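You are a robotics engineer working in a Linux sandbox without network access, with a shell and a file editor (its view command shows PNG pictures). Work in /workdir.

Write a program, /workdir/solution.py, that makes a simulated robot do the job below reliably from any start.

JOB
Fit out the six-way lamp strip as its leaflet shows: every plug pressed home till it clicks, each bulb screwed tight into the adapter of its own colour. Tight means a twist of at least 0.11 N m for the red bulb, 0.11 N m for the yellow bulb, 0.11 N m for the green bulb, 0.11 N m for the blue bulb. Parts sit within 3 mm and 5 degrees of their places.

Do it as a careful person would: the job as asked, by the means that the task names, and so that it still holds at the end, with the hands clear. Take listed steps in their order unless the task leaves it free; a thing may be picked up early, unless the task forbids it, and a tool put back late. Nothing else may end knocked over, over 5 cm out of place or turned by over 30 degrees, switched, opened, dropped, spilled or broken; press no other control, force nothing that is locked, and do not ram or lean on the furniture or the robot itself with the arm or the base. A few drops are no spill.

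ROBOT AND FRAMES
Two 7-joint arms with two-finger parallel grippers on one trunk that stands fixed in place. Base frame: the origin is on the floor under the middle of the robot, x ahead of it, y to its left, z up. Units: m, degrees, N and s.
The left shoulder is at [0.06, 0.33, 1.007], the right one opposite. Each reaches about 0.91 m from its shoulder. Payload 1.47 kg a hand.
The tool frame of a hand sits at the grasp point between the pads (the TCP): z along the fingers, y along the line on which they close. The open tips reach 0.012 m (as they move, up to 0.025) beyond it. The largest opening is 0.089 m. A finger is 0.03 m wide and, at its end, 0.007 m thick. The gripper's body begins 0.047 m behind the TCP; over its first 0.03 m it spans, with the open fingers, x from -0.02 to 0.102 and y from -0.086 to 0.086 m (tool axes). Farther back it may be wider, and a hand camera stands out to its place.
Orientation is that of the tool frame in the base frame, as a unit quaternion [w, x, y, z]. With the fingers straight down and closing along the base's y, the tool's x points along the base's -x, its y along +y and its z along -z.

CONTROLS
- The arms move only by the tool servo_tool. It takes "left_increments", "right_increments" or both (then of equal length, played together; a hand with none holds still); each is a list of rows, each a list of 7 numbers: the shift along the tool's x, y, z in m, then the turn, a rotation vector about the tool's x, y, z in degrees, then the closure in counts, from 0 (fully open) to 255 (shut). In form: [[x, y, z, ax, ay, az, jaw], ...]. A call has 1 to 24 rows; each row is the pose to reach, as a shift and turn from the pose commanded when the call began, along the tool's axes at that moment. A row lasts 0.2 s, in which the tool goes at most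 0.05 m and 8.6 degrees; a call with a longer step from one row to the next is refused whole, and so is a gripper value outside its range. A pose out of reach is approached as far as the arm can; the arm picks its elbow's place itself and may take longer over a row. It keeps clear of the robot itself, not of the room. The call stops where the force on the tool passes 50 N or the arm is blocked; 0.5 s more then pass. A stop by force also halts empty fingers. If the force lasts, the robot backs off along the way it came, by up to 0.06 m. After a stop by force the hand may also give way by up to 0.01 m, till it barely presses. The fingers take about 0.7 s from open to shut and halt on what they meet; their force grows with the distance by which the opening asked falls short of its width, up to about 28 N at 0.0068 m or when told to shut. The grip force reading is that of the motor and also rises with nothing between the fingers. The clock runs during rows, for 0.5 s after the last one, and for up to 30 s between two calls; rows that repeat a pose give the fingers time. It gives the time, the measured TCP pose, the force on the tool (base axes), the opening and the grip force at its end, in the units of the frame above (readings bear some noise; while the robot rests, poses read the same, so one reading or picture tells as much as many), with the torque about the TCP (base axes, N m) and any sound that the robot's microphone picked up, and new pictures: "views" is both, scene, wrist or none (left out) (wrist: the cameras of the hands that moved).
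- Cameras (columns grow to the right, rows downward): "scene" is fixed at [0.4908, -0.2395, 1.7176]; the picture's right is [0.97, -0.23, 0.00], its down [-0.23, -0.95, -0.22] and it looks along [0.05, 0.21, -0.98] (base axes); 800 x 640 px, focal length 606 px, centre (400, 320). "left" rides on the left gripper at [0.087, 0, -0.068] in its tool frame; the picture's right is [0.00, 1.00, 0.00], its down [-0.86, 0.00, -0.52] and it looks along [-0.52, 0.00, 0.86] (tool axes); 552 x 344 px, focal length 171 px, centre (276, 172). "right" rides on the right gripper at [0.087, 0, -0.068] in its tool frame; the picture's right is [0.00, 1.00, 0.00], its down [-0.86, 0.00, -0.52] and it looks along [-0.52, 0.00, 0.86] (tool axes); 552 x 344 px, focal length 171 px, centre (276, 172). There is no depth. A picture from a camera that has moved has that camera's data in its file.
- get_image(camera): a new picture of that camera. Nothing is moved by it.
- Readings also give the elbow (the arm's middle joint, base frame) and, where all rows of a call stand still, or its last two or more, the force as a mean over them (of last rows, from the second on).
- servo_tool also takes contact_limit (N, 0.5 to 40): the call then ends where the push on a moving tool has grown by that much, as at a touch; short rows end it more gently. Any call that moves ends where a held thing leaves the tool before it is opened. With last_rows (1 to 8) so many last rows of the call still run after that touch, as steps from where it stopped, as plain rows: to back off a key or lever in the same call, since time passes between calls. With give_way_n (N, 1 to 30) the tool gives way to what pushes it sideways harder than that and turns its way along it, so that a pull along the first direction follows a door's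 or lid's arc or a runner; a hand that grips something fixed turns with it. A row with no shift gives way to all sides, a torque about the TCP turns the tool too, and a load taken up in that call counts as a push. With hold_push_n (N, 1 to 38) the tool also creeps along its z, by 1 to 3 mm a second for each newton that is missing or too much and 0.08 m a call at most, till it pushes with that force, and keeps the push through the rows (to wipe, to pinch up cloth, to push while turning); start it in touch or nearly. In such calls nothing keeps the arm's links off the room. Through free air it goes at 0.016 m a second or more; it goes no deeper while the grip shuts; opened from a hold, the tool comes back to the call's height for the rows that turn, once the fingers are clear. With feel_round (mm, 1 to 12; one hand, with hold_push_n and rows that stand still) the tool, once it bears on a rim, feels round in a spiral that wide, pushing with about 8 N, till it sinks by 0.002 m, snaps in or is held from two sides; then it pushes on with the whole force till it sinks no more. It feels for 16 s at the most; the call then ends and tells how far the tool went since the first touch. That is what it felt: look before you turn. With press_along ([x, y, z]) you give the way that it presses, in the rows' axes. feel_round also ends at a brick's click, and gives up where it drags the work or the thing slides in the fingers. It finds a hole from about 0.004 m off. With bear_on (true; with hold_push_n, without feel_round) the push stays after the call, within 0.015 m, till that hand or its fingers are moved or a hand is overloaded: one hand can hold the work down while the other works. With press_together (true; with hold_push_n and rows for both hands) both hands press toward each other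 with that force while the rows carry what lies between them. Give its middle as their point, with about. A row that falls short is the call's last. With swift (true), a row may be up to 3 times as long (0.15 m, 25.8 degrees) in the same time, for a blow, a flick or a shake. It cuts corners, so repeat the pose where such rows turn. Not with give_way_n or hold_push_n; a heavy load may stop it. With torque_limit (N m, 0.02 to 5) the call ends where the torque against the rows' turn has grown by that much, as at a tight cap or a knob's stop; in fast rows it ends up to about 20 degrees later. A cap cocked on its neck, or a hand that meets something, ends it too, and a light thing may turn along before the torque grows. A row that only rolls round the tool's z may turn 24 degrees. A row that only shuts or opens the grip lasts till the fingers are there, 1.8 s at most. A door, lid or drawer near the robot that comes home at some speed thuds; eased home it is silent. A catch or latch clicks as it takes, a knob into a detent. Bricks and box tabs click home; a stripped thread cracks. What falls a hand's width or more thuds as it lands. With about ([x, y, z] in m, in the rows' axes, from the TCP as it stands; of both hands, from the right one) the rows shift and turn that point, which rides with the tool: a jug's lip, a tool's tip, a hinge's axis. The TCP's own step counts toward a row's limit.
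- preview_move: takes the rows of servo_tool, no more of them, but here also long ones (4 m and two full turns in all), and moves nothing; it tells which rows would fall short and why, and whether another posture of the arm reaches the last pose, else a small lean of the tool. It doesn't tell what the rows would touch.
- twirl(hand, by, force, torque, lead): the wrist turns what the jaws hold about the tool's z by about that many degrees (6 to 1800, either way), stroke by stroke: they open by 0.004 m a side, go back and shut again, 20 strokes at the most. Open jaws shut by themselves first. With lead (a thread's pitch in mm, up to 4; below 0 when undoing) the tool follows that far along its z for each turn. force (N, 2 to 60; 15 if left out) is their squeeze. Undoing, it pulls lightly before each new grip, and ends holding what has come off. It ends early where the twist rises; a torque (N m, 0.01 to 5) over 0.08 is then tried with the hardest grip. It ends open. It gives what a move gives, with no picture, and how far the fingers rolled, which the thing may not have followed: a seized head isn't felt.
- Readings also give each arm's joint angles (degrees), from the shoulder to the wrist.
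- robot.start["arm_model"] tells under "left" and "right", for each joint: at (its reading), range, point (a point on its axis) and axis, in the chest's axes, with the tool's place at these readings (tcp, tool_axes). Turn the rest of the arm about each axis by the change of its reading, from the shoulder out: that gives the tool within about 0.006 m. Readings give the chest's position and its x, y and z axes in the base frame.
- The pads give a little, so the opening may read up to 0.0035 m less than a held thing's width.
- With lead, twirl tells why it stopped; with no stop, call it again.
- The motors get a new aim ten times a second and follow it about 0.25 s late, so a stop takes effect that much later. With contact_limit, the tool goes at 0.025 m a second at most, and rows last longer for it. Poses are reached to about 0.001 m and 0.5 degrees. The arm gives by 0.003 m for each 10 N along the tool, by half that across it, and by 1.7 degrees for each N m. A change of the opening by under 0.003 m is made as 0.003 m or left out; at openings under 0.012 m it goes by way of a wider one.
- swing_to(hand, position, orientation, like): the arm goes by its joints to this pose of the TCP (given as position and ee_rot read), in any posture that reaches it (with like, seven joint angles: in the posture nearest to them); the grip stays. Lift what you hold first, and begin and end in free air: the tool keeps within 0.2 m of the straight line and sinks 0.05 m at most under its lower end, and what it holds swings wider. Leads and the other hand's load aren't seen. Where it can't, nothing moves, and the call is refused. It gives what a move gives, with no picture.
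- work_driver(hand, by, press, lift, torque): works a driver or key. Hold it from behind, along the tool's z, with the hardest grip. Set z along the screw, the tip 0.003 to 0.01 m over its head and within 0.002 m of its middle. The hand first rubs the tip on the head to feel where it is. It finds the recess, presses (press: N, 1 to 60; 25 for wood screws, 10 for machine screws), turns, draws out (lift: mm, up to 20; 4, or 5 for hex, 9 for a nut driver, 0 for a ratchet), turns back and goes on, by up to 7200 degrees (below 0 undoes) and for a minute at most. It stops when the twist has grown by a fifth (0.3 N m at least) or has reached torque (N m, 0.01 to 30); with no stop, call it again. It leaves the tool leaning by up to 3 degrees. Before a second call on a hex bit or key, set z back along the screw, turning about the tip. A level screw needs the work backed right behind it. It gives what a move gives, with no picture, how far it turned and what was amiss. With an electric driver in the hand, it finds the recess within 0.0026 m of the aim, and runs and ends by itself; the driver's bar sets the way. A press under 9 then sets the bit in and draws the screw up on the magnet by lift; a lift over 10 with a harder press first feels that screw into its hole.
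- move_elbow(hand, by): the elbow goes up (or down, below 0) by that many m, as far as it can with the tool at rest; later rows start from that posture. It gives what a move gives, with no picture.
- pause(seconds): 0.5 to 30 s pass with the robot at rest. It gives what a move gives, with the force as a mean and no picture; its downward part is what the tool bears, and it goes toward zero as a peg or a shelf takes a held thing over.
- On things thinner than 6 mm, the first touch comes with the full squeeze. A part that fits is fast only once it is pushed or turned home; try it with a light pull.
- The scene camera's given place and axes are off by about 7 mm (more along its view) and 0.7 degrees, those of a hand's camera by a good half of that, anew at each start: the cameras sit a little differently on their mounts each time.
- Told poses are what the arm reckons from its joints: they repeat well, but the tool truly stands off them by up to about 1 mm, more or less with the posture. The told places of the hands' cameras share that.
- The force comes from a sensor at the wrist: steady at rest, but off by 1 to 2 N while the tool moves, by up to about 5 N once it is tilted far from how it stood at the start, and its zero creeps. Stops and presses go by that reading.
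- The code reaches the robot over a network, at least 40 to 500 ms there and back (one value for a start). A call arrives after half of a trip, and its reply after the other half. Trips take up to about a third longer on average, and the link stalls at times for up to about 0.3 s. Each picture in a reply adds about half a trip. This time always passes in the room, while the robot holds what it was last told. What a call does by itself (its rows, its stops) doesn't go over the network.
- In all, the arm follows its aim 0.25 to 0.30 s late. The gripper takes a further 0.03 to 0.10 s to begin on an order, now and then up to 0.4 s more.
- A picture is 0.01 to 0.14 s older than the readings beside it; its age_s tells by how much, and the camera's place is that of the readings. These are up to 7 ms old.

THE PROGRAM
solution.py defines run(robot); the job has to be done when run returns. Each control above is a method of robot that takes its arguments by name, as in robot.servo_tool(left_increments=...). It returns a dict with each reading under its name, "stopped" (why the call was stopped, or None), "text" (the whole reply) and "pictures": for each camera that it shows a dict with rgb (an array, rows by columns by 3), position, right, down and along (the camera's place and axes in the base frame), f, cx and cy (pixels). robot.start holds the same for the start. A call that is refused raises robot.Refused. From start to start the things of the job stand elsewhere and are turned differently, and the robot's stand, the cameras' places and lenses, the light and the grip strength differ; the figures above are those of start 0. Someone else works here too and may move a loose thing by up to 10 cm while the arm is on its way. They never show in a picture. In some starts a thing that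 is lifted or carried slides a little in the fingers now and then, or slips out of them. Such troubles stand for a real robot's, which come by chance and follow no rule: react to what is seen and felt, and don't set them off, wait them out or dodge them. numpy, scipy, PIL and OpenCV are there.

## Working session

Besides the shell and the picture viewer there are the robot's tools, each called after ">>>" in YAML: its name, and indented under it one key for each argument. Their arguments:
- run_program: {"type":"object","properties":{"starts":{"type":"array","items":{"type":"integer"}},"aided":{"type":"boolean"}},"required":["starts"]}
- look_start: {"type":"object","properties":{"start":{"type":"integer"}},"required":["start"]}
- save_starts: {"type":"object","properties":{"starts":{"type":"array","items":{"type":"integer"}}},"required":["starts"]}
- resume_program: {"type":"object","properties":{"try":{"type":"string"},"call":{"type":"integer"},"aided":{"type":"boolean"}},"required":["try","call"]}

Start 0 reads:
t: 0.0
left_position: [0.4449, 0.1267, 1.0546]
left_ee_rot: [0.0, 0.0, 1.0, 0.0]
left_force: [0.0, 0.0, 0.0]
left_wrist_torque: [0.0, 0.0, 0.0]
left_finger_gap: 0.0888
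left_finger_force: 0.0
left_joint angles: [47.3, -9.1, -17.9, 111.8, -2.9, 76.8, -149.8]
left_elbow: [0.0739, 0.3389, 1.3041]
right_position: [0.4201, -0.1938, 1.0541]
right_ee_rot: [-0.002, 0.002, 1.0, 0.001]
right_force: [0.0, 0.0, 0.0]
right_wrist_torque: [0.0, 0.0, 0.0]
right_finger_gap: 0.0888
right_finger_force: 0.1
right_joint angles: [65.7, -23.6, -37.1, 120.4, -14.0, 79.4, -146.1]
right_elbow: [0.056, -0.415, 1.2919]
chest position: [0.0, 0.0, 1.0069]
chest axes: [[1.0, 0.0, 0.0], [0.0, 1.0, 0.0], [0.0, 0.0, 1.0]]
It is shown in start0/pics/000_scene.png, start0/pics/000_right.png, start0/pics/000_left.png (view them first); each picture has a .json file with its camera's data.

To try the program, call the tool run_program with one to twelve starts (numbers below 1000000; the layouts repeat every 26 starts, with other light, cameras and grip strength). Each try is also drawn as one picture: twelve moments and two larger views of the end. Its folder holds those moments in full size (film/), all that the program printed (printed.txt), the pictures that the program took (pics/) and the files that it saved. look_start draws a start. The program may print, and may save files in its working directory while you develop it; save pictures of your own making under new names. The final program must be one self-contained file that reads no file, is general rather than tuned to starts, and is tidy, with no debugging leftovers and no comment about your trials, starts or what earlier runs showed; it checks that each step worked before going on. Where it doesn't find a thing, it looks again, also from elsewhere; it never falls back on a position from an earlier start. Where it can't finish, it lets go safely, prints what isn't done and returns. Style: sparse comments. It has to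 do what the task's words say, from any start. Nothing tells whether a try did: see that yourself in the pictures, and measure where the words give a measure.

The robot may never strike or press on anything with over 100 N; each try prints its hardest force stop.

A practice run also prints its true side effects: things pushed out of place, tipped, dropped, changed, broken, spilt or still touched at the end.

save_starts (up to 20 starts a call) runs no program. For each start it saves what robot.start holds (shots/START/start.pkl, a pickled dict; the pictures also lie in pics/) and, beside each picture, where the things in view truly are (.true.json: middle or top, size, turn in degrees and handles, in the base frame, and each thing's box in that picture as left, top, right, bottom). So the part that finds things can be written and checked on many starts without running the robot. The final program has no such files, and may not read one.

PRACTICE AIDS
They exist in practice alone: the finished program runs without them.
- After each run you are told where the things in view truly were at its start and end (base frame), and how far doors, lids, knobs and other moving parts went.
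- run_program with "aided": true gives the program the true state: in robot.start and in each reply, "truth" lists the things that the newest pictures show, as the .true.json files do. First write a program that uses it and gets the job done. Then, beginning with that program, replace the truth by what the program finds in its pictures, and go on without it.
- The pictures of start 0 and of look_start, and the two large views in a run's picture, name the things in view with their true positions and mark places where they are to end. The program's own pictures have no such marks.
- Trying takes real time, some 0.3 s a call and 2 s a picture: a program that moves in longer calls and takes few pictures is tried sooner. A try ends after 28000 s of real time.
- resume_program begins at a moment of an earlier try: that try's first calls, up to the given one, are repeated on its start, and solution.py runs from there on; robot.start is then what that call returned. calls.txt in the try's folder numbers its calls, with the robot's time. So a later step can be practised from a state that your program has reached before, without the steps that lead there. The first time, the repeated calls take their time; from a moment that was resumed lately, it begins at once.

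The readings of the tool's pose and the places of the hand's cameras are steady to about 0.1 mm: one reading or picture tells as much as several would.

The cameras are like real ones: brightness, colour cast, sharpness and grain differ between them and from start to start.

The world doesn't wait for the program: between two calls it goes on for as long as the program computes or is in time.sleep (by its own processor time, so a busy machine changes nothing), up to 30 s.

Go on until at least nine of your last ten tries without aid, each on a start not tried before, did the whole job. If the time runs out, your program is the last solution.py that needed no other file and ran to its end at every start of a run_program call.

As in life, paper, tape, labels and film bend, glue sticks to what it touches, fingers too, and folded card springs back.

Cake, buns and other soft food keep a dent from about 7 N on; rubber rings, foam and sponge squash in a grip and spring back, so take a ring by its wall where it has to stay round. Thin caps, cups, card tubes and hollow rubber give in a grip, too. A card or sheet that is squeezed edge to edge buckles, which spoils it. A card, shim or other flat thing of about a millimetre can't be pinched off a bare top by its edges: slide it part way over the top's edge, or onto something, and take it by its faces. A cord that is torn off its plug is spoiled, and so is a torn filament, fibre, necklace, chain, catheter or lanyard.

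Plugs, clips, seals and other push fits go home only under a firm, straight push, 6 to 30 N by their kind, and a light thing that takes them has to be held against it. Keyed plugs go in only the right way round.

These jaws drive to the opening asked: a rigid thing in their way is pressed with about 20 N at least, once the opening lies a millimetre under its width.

```bash
cd /workdir; ls -laR . | head -50; cat start0/pics/*.json; nproc; free -g; python3 -c "import cv2, scipy, numpy; print(cv2.__version__, scipy.__version__, numpy.__version__)"; pip list 2>/dev/null
```

```text
.:
total 16
drwxr-xr-x  4 agent agent 4096 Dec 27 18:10 .
drwxr-xr-x 22 root  root  4096 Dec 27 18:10 ..
drwxr-xr-x  2 agent agent 4096 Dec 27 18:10 pics
drwxr-xr-x  3 agent agent 4096 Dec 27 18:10 start0

./pics:
total 8
drwxr-xr-x 2 agent agent 4096 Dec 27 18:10 .
drwxr-xr-x 4 agent agent 4096 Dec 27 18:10 ..

./start0:
total 12
drwxr-xr-x 3 agent agent 4096 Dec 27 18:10 .
drwxr-xr-x 4 agent agent 4096 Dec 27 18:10 ..
drwxr-xr-x 2 agent agent 4096 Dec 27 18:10 pics

./start0/pics:
total 1428
drwxr-xr-x 2 agent agent   4096 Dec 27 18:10 .
drwxr-xr-x 3 agent agent   4096 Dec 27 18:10 ..
-rw-r--r-- 1 agent agent    193 Jan  1  1970 000_left.json
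-rw-r--r-- 1 agent agent 305451 Jan  1  1970 000_left.png
-rw-r--r-- 1 agent agent    196 Jan  1  1970 000_right.json
-rw-r--r-- 1 agent agent 331890 Jan  1  1970 000_right.png
-rw-r--r-- 1 agent agent    198 Jan  1  1970 000_scene.json
-rw-r--r-- 1 agent agent 797709 Jan  1  1970 000_scene.png
{"position": [0.3586, 0.1264, 1.1229], "right": [-0.0009, 1.0, -0.0004], "down": [0.856, 0.001, 0.5169], "along": [0.5169, 0.0001, -0.856], "f": 170.6, "cx": 276.0, "cy": 172.0, "age_s": 0.118}{"position": [0.3343, -0.1939, 1.1222], "right": [0.0022, 1.0, 0.0002], "down": [0.8591, -0.0019, 0.5118], "along": [0.5118, -0.001, -0.8591], "f": 170.6, "cx": 276.0, "cy": 172.0, "age_s": 0.091}{"position": [0.4908, -0.2395, 1.7176], "right": [0.9725, -0.233, 0.0], "down": [-0.2272, -0.9485, -0.2207], "along": [0.0514, 0.2146, -0.9753], "f": 606.3, "cx": 400.0, "cy": 320.0, "age_s": 0.111}2
               total        used        free      shared  buff/cache   available
Mem:               3           0           3           0           0           3
Swap:              0           0           0
4.12.0 1.16.1 2.3.5
```

View /workdir/start0/pics/000_scene.png

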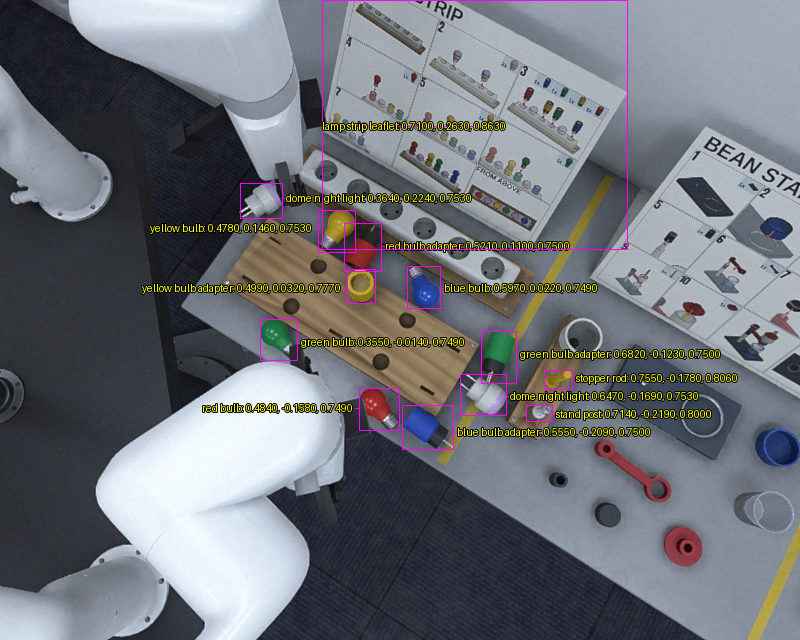

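View /workdir/start0/pics/000_right.png

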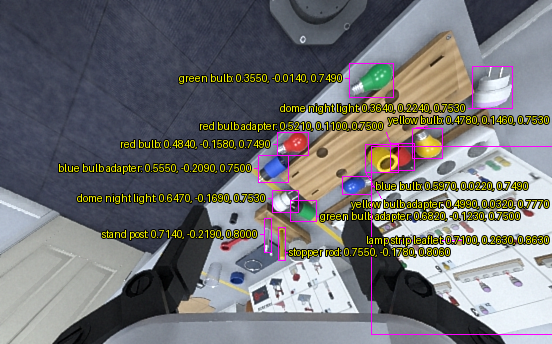

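View /workdir/start0/pics/000_left.png

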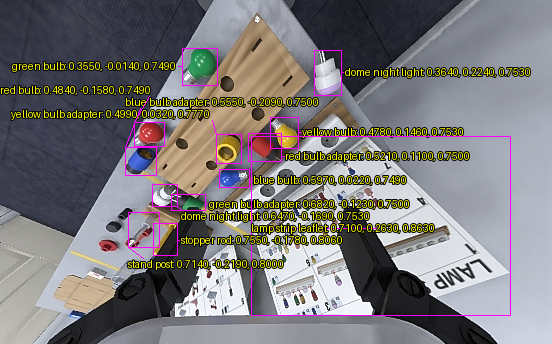

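>>> save_starts:
  starts: [0,1,2,3,4,5,6,7,8,9,10,11,12,13,14,15,16,17,18,19]

```text
shots/0: start.pkl, pics/000_scene.true.json, pics/000_right.true.json, pics/000_left.true.json
shots/1: start.pkl, pics/000_scene.true.json, pics/000_right.true.json, pics/000_left.true.json
shots/2: start.pkl, pics/000_scene.true.json, pics/000_right.true.json, pics/000_left.true.json
shots/3: start.pkl, pics/000_scene.true.json, pics/000_right.true.json, pics/000_left.true.json
shots/4: start.pkl, pics/000_scene.true.json, pics/000_right.true.json, pics/000_left.true.json
shots/5: start.pkl, pics/000_scene.true.json, pics/000_right.true.json, pics/000_left.true.json
shots/6: start.pkl, pics/000_scene.true.json, pics/000_right.true.json, pics/000_left.true.json
shots/7: start.pkl, pics/000_scene.true.json, pics/000_right.true.json, pics/000_left.true.json
shots/8: start.pkl, pics/000_scene.true.json, pics/000_right.true.json, pics/000_left.true.json
shots/9: start.pkl, pics/000_scene.true.json, pics/000_right.true.json, pics/000_left.true.json
shots/10: start.pkl, pics/000_scene.true.json, pics/000_right.true.json, pics/000_left.true.json
shots/11: start.pkl, pics/000_scene.true.json, pics/000_right.true.json, pics/000_left.true.json
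shots/12: start.pkl, pics/000_scene.true.json, pics/000_right.true.json, pics/000_left.true.json
shots/13: start.pkl, pics/000_scene.true.json, pics/000_right.true.json, pics/000_left.true.json
shots/14: start.pkl, pics/000_scene.true.json, pics/000_right.true.json, pics/000_left.true.json
shots/15: start.pkl, pics/000_scene.true.json, pics/000_right.true.json, pics/000_left.true.json
shots/16: start.pkl, pics/000_scene.true.json, pics/000_right.true.json, pics/000_left.true.json
shots/17: start.pkl, pics/000_scene.true.json, pics/000_right.true.json, pics/000_left.true.json
shots/18: start.pkl, pics/000_scene.true.json, pics/000_right.true.json, pics/000_left.true.json
shots/19: start.pkl, pics/000_scene.true.json, pics/000_right.true.json, pics/000_left.true.json
```

>>> save_starts:
  starts: [20,21,22,23,24,25,26,27,28,29,30,31]

```text
shots/20: start.pkl, pics/000_scene.true.json, pics/000_right.true.json, pics/000_left.true.json
shots/21: start.pkl, pics/000_scene.true.json, pics/000_right.true.json, pics/000_left.true.json
shots/22: start.pkl, pics/000_scene.true.json, pics/000_right.true.json, pics/000_left.true.json
shots/23: start.pkl, pics/000_scene.true.json, pics/000_right.true.json, pics/000_left.true.json
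shots/24: start.pkl, pics/000_scene.true.json, pics/000_right.true.json, pics/000_left.true.json
shots/25: start.pkl, pics/000_scene.true.json, pics/000_right.true.json, pics/000_left.true.json
shots/26: start.pkl, pics/000_scene.true.json, pics/000_right.true.json, pics/000_left.true.json
shots/27: start.pkl, pics/000_scene.true.json, pics/000_right.true.json, pics/000_left.true.json
shots/28: start.pkl, pics/000_scene.true.json, pics/000_right.true.json, pics/000_left.true.json
shots/29: start.pkl, pics/000_scene.true.json, pics/000_right.true.json, pics/000_left.true.json
shots/30: start.pkl, pics/000_scene.true.json, pics/000_right.true.json, pics/000_left.true.json
shots/31: start.pkl, pics/000_scene.true.json, pics/000_right.true.json, pics/000_left.true.json
```

```bash
cd /workdir; ls -la shots/0 shots/0/pics; cat shots/0/pics/000_scene.true.json; python3 -c "
import pickle
d=pickle.load(open('shots/0/start.pkl','rb'))
for k,v in d.items():
    if k=='pictures':
        for c,p in v.items(): print(c,{a:(b.shape if hasattr(b,'shape') else b) for a,b in p.items()})
    else: print(k,repr(v))
"
```

```text
shots/0:
total 2632
drwxr-xr-x  3 agent agent    4096 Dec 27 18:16 .
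drwxr-xr-x 34 agent agent    4096 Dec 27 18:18 ..
drwxr-xr-x  2 agent agent    4096 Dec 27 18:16 pics
-rw-r--r--  1 agent agent 2679984 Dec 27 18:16 start.pkl

shots/0/pics:
total 1424
drwxr-xr-x 2 agent agent   4096 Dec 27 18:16 .
drwxr-xr-x 3 agent agent   4096 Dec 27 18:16 ..
-rw-r--r-- 1 agent agent    193 Jan  1  1970 000_left.json
-rw-r--r-- 1 agent agent 291879 Jan  1  1970 000_left.png
-rw-r--r-- 1 agent agent   2312 Jan  1  1970 000_left.true.json
-rw-r--r-- 1 agent agent    196 Jan  1  1970 000_right.json
-rw-r--r-- 1 agent agent 320399 Jan  1  1970 000_right.png
-rw-r--r-- 1 agent agent   2313 Jan  1  1970 000_right.true.json
-rw-r--r-- 1 agent agent    198 Jan  1  1970 000_scene.json
-rw-r--r-- 1 agent agent 805581 Jan  1  1970 000_scene.png
-rw-r--r-- 1 agent agent   2314 Jan  1  1970 000_scene.true.json
{"time_s": 0.0, "things": [{"name": "dome night light", "centre": [0.647, -0.169, 0.753], "size": [0.047, 0.047, 0.073], "yaw": 40.0, "tilt": 90, "foot_top_z": [0.72, 0.786], "box": [460, 374, 506, 415]}, {"name": "dome night light", "centre": [0.364, 0.224, 0.753], "size": [0.047, 0.047, 0.073], "yaw": -158.0, "tilt": 90, "foot_top_z": [0.73, 0.777], "box": [240, 183, 282, 218]}, {"name": "red bulb adapter", "centre": [0.521, 0.11, 0.75], "size": [0.041, 0.041, 0.081], "yaw": 142.0, "tilt": 90, "foot_top_z": [0.726, 0.775], "box": [344, 223, 381, 271]}, {"name": "yellow bulb adapter", "centre": [0.499, 0.032, 0.777], "size": [0.041, 0.041, 0.081], "yaw": -45.0, "tilt": 0, "foot_top_z": [0.736, 0.817], "box": [347, 269, 375, 303]}, {"name": "green bulb adapter", "centre": [0.682, -0.123, 0.75], "size": [0.041, 0.041, 0.081], "yaw": -34.0, "tilt": 90, "foot_top_z": [0.729, 0.772], "box": [481, 331, 516, 383]}, {"name": "blue bulb adapter", "centre": [0.555, -0.209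, 0.75], "size": [0.041, 0.041, 0.081], "yaw": -49.0, "tilt": 90, "foot_top_z": [0.73, 0.771], "box": [402, 405, 453, 449]}, {"name": "red bulb", "centre": [0.484, -0.158, 0.749], "size": [0.045, 0.045, 0.076], "yaw": -105.0, "tilt": 78, "foot_top_z": [0.715, 0.782], "box": [359, 388, 399, 430]}, {"name": "yellow bulb", "centre": [0.478, 0.146, 0.753], "size": [0.045, 0.045, 0.076], "yaw": -142.0, "tilt": 77, "foot_top_z": [0.722, 0.783], "box": [318, 210, 355, 252]}, {"name": "green bulb", "centre": [0.355, -0.014, 0.749], "size": [0.045, 0.045, 0.076], "yaw": -14.0, "tilt": 78, "foot_top_z": [0.715, 0.782], "box": [260, 319, 297, 360]}, {"name": "blue bulb", "centre": [0.597, 0.022, 0.749], "size": [0.045, 0.045, 0.076], "yaw": 145.0, "tilt": 78, "foot_top_z": [0.715, 0.782], "box": [407, 266, 440, 308]}, {"name": "lamp strip leaflet", "centre": [0.71, 0.263, 0.863], "size": [0.42, 0.193, 0.265], "yaw": -45.0, "tilt": 0, "foot_top_z": [0.73, 0.995], "box": [322, 0, 627, 249]}, {"name": "stand post", "centre": [0.714, -0.219, 0.8], "size": [0.02, 0.02, 0.132], "yaw": -45.0, "tilt": 0, "foot_top_z": [0.734, 0.866], "box": [526, 405, 552, 421]}, {"name": "stopper rod", "centre": [0.755, -0.178, 0.806], "size": [0.023, 0.023, 0.105], "yaw": -45.0, "tilt": 0, "foot_top_z": [0.754, 0.859], "box": [544, 370, 572, 389]}]}stopped None
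text 't: 0.0\nleft_position: [0.4449, 0.1267, 1.0546]\nleft_ee_rot: [0.0, 0.0, 1.0, 0.0]\nleft_force: [0.0, 0.0, 0.0]\nleft_wrist_torque: [0.0, 0.0, 0.0]\nleft_finger_gap: 0.0888\nleft_finger_force: 0.0\nleft_joint angles: [47.3, -9.1, -17.9, 111.8, -2.9, 76.8, -149.8]\nleft_elbow: [0.0739, 0.3389, 1.3041]\nright_position: [0.4201, -0.1938, 1.0541]\nright_ee_rot: [-0.002, 0.002, 1.0, 0.001]\nright_force: [0.0, 0.0, 0.0]\nright_wrist_torque: [0.0, 0.0, 0.0]\nright_finger_gap: 0.0888\nright_finger_force: 0.1\nright_joint angles: [65.7, -23.6, -37.1, 120.4, -14.0, 79.4, -146.1]\nright_elbow: [0.056, -0.415, 1.2919]\nchest position: [0.0, 0.0, 1.0069]\nchest axes: [[1.0, 0.0, 0.0], [0.0, 1.0, 0.0], [0.0, 0.0, 1.0]]'
t 0.0
left_position [0.4449, 0.1267, 1.0546]
left_ee_rot [0.0, 0.0, 1.0, 0.0]
left_force [0.0, 0.0, 0.0]
left_wrist_torque [0.0, 0.0, 0.0]
left_finger_gap 0.0888
left_finger_force 0.0
left_joint angles [47.3, -9.1, -17.9, 111.8, -2.9, 76.8, -149.8]
left_elbow [0.0739, 0.3389, 1.3041]
right_position [0.4201, -0.1938, 1.0541]
right_ee_rot [-0.002, 0.002, 1.0, 0.001]
right_force [0.0, 0.0, 0.0]
right_wrist_torque [0.0, 0.0, 0.0]
right_finger_gap 0.0888
right_finger_force 0.1
right_joint angles [65.7, -23.6, -37.1, 120.4, -14.0, 79.4, -146.1]
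right_elbow [0.056, -0.415, 1.2919]
chest position [0.0, 0.0, 1.0069]
chest axes [[1.0, 0.0, 0.0], [0.0, 1.0, 0.0], [0.0, 0.0, 1.0]]
scene {'position': (3,), 'right': (3,), 'down': (3,), 'along': (3,), 'f': 606.3, 'cx': 400.0, 'cy': 320.0, 'age_s': 0.111, 'rgb': (640, 800, 3)}
right {'position': (3,), 'right': (3,), 'down': (3,), 'along': (3,), 'f': 170.6, 'cx': 276.0, 'cy': 172.0, 'age_s': 0.091, 'rgb': (344, 552, 3)}
left {'position': (3,), 'right': (3,), 'down': (3,), 'along': (3,), 'f': 170.6, 'cx': 276.0, 'cy': 172.0, 'age_s': 0.118, 'rgb': (344, 552, 3)}
arm_model {'left': {'at': [47.3, -9.06, -17.92, 111.82, -2.85, 76.82, -149.77], 'range': [[-175.0, 175.0], [-116.0, 118.0], [-175.0, 175.0], [-3.0, 181.0], [-175.0, 175.0], [-95.0, 178.0], [-175.0, 175.0]], 'point': [[0.06, 0.33, 0.0], [0.06, 0.33, 0.0], [0.0287, 0.3639, 0.2893], [0.074, 0.3386, 0.2972], [0.3793, 0.1651, 0.2945], [0.3793, 0.1651, 0.2945], [0.445, 0.1268, 0.1975]], 'axis': [[0.0, 0.0, -1.0], [0.7349, 0.6781, 0.0], [0.1068, -0.1157, -0.9875], [0.4932, 0.8686, -0.0484], [-0.8412, 0.4903, 0.228], [0.5036, 0.8639, 0.0], [0.0, 0.0, 1.0]], 'slides': [False, False, False, False, False, False, False], 'tcp': [0.445, 0.1268, 0.0477], 'tool_axes': [[-1.0, 0.0002, 0.0], [0.0002, 1.0, 0.0], [0.0, 0.0, -1.0]]}, 'right': {'at': [65.73, -23.59, -37.12, 120.44, -14.0, 79.35, -146.13], 'range': [[-175.0, 175.0], [-116.0, 118.0], [-175.0, 175.0], [-3.0, 181.0], [-175.0, 175.0], [-95.0, 178.0], [-175.0, 175.0]], 'point': [[0.06, -0.33, 0.0], [0.06, -0.33, 0.0], [0.0118, -0.4369, 0.2685], [0.0565, -0.4149, 0.2853], [0.3586, -0.2361, 0.2942], [0.3586, -0.2361, 0.2942], [0.4212, -0.1939, 0.1969]], 'axis': [[0.0, 0.0, 1.0], [-0.9116, 0.411, 0.0], [-0.1645, -0.3648, 0.9164], [-0.4996, 0.8319, 0.2415], [0.8166, 0.5453, -0.1892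], [-0.5547, 0.832, 0.0041], [-0.006, 0.0009, -1.0]], 'slides': [False, False, False, False, False, False, False], 'tcp': [0.4203, -0.1937, 0.0471], 'tool_axes': [[-1.0, 0.0031, 0.006], [0.0031, 1.0, 0.0009], [-0.006, 0.0009, -1.0]]}}
```

View /workdir/shots/0/pics/000_scene.png

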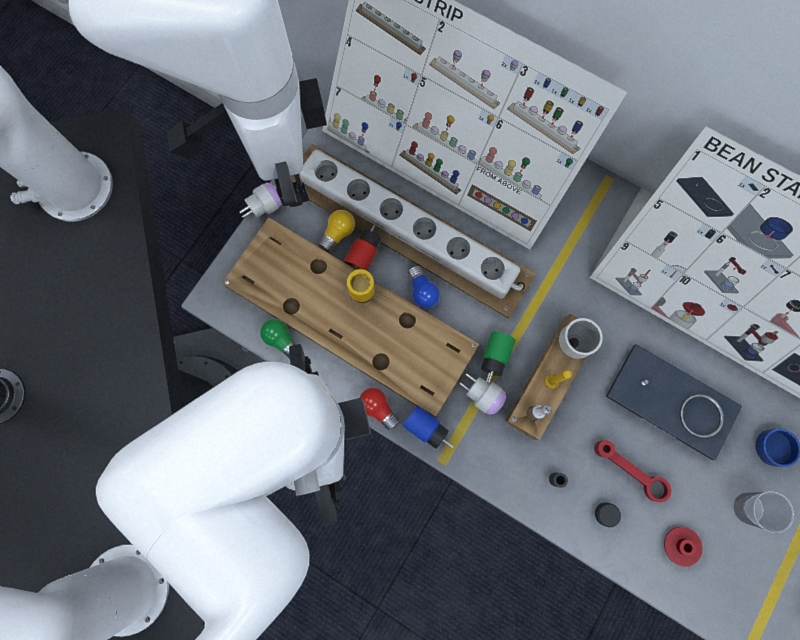

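```bash
cd /workdir; mkdir -p tmp; cat > mont.py <<'E'
import sys, cv2, numpy as np
def mont(ims, cols):
    h=max(i.shape[0] for i in ims); w=max(i.shape[1] for i in ims)
    rows=(len(ims)+cols-1)//cols
    M=np.zeros((rows*h,cols*w,3),np.uint8)
    for k,i in enumerate(ims):
        M[k//cols*h:k//cols*h+i.shape[0],k%cols*w:k%cols*w+i.shape[1]]=i
    return M
E
python3 -c "
import cv2
from mont import mont
im=cv2.imread('shots/0/pics/000_scene.png')
cv2.imwrite('tmp/z.png',cv2.resize(im[0:330,280:660],None,fx=4,fy=4,interpolation=cv2.INTER_CUBIC))
for b in range(0,5):
    ims=[]
    for s in range(1+b*6,7+b*6):
        i=cv2.imread(f'shots/{s}/pics/000_scene.png'); cv2.putText(i,str(s),(10,40),0,1.3,(0,255,255),3); ims.append(cv2.resize(i,None,fx=.8,fy=.8,interpolation=cv2.INTER_AREA))
    cv2.imwrite(f'tmp/m{b}.png',mont(ims,3))
"
```

```text
(no output)
```

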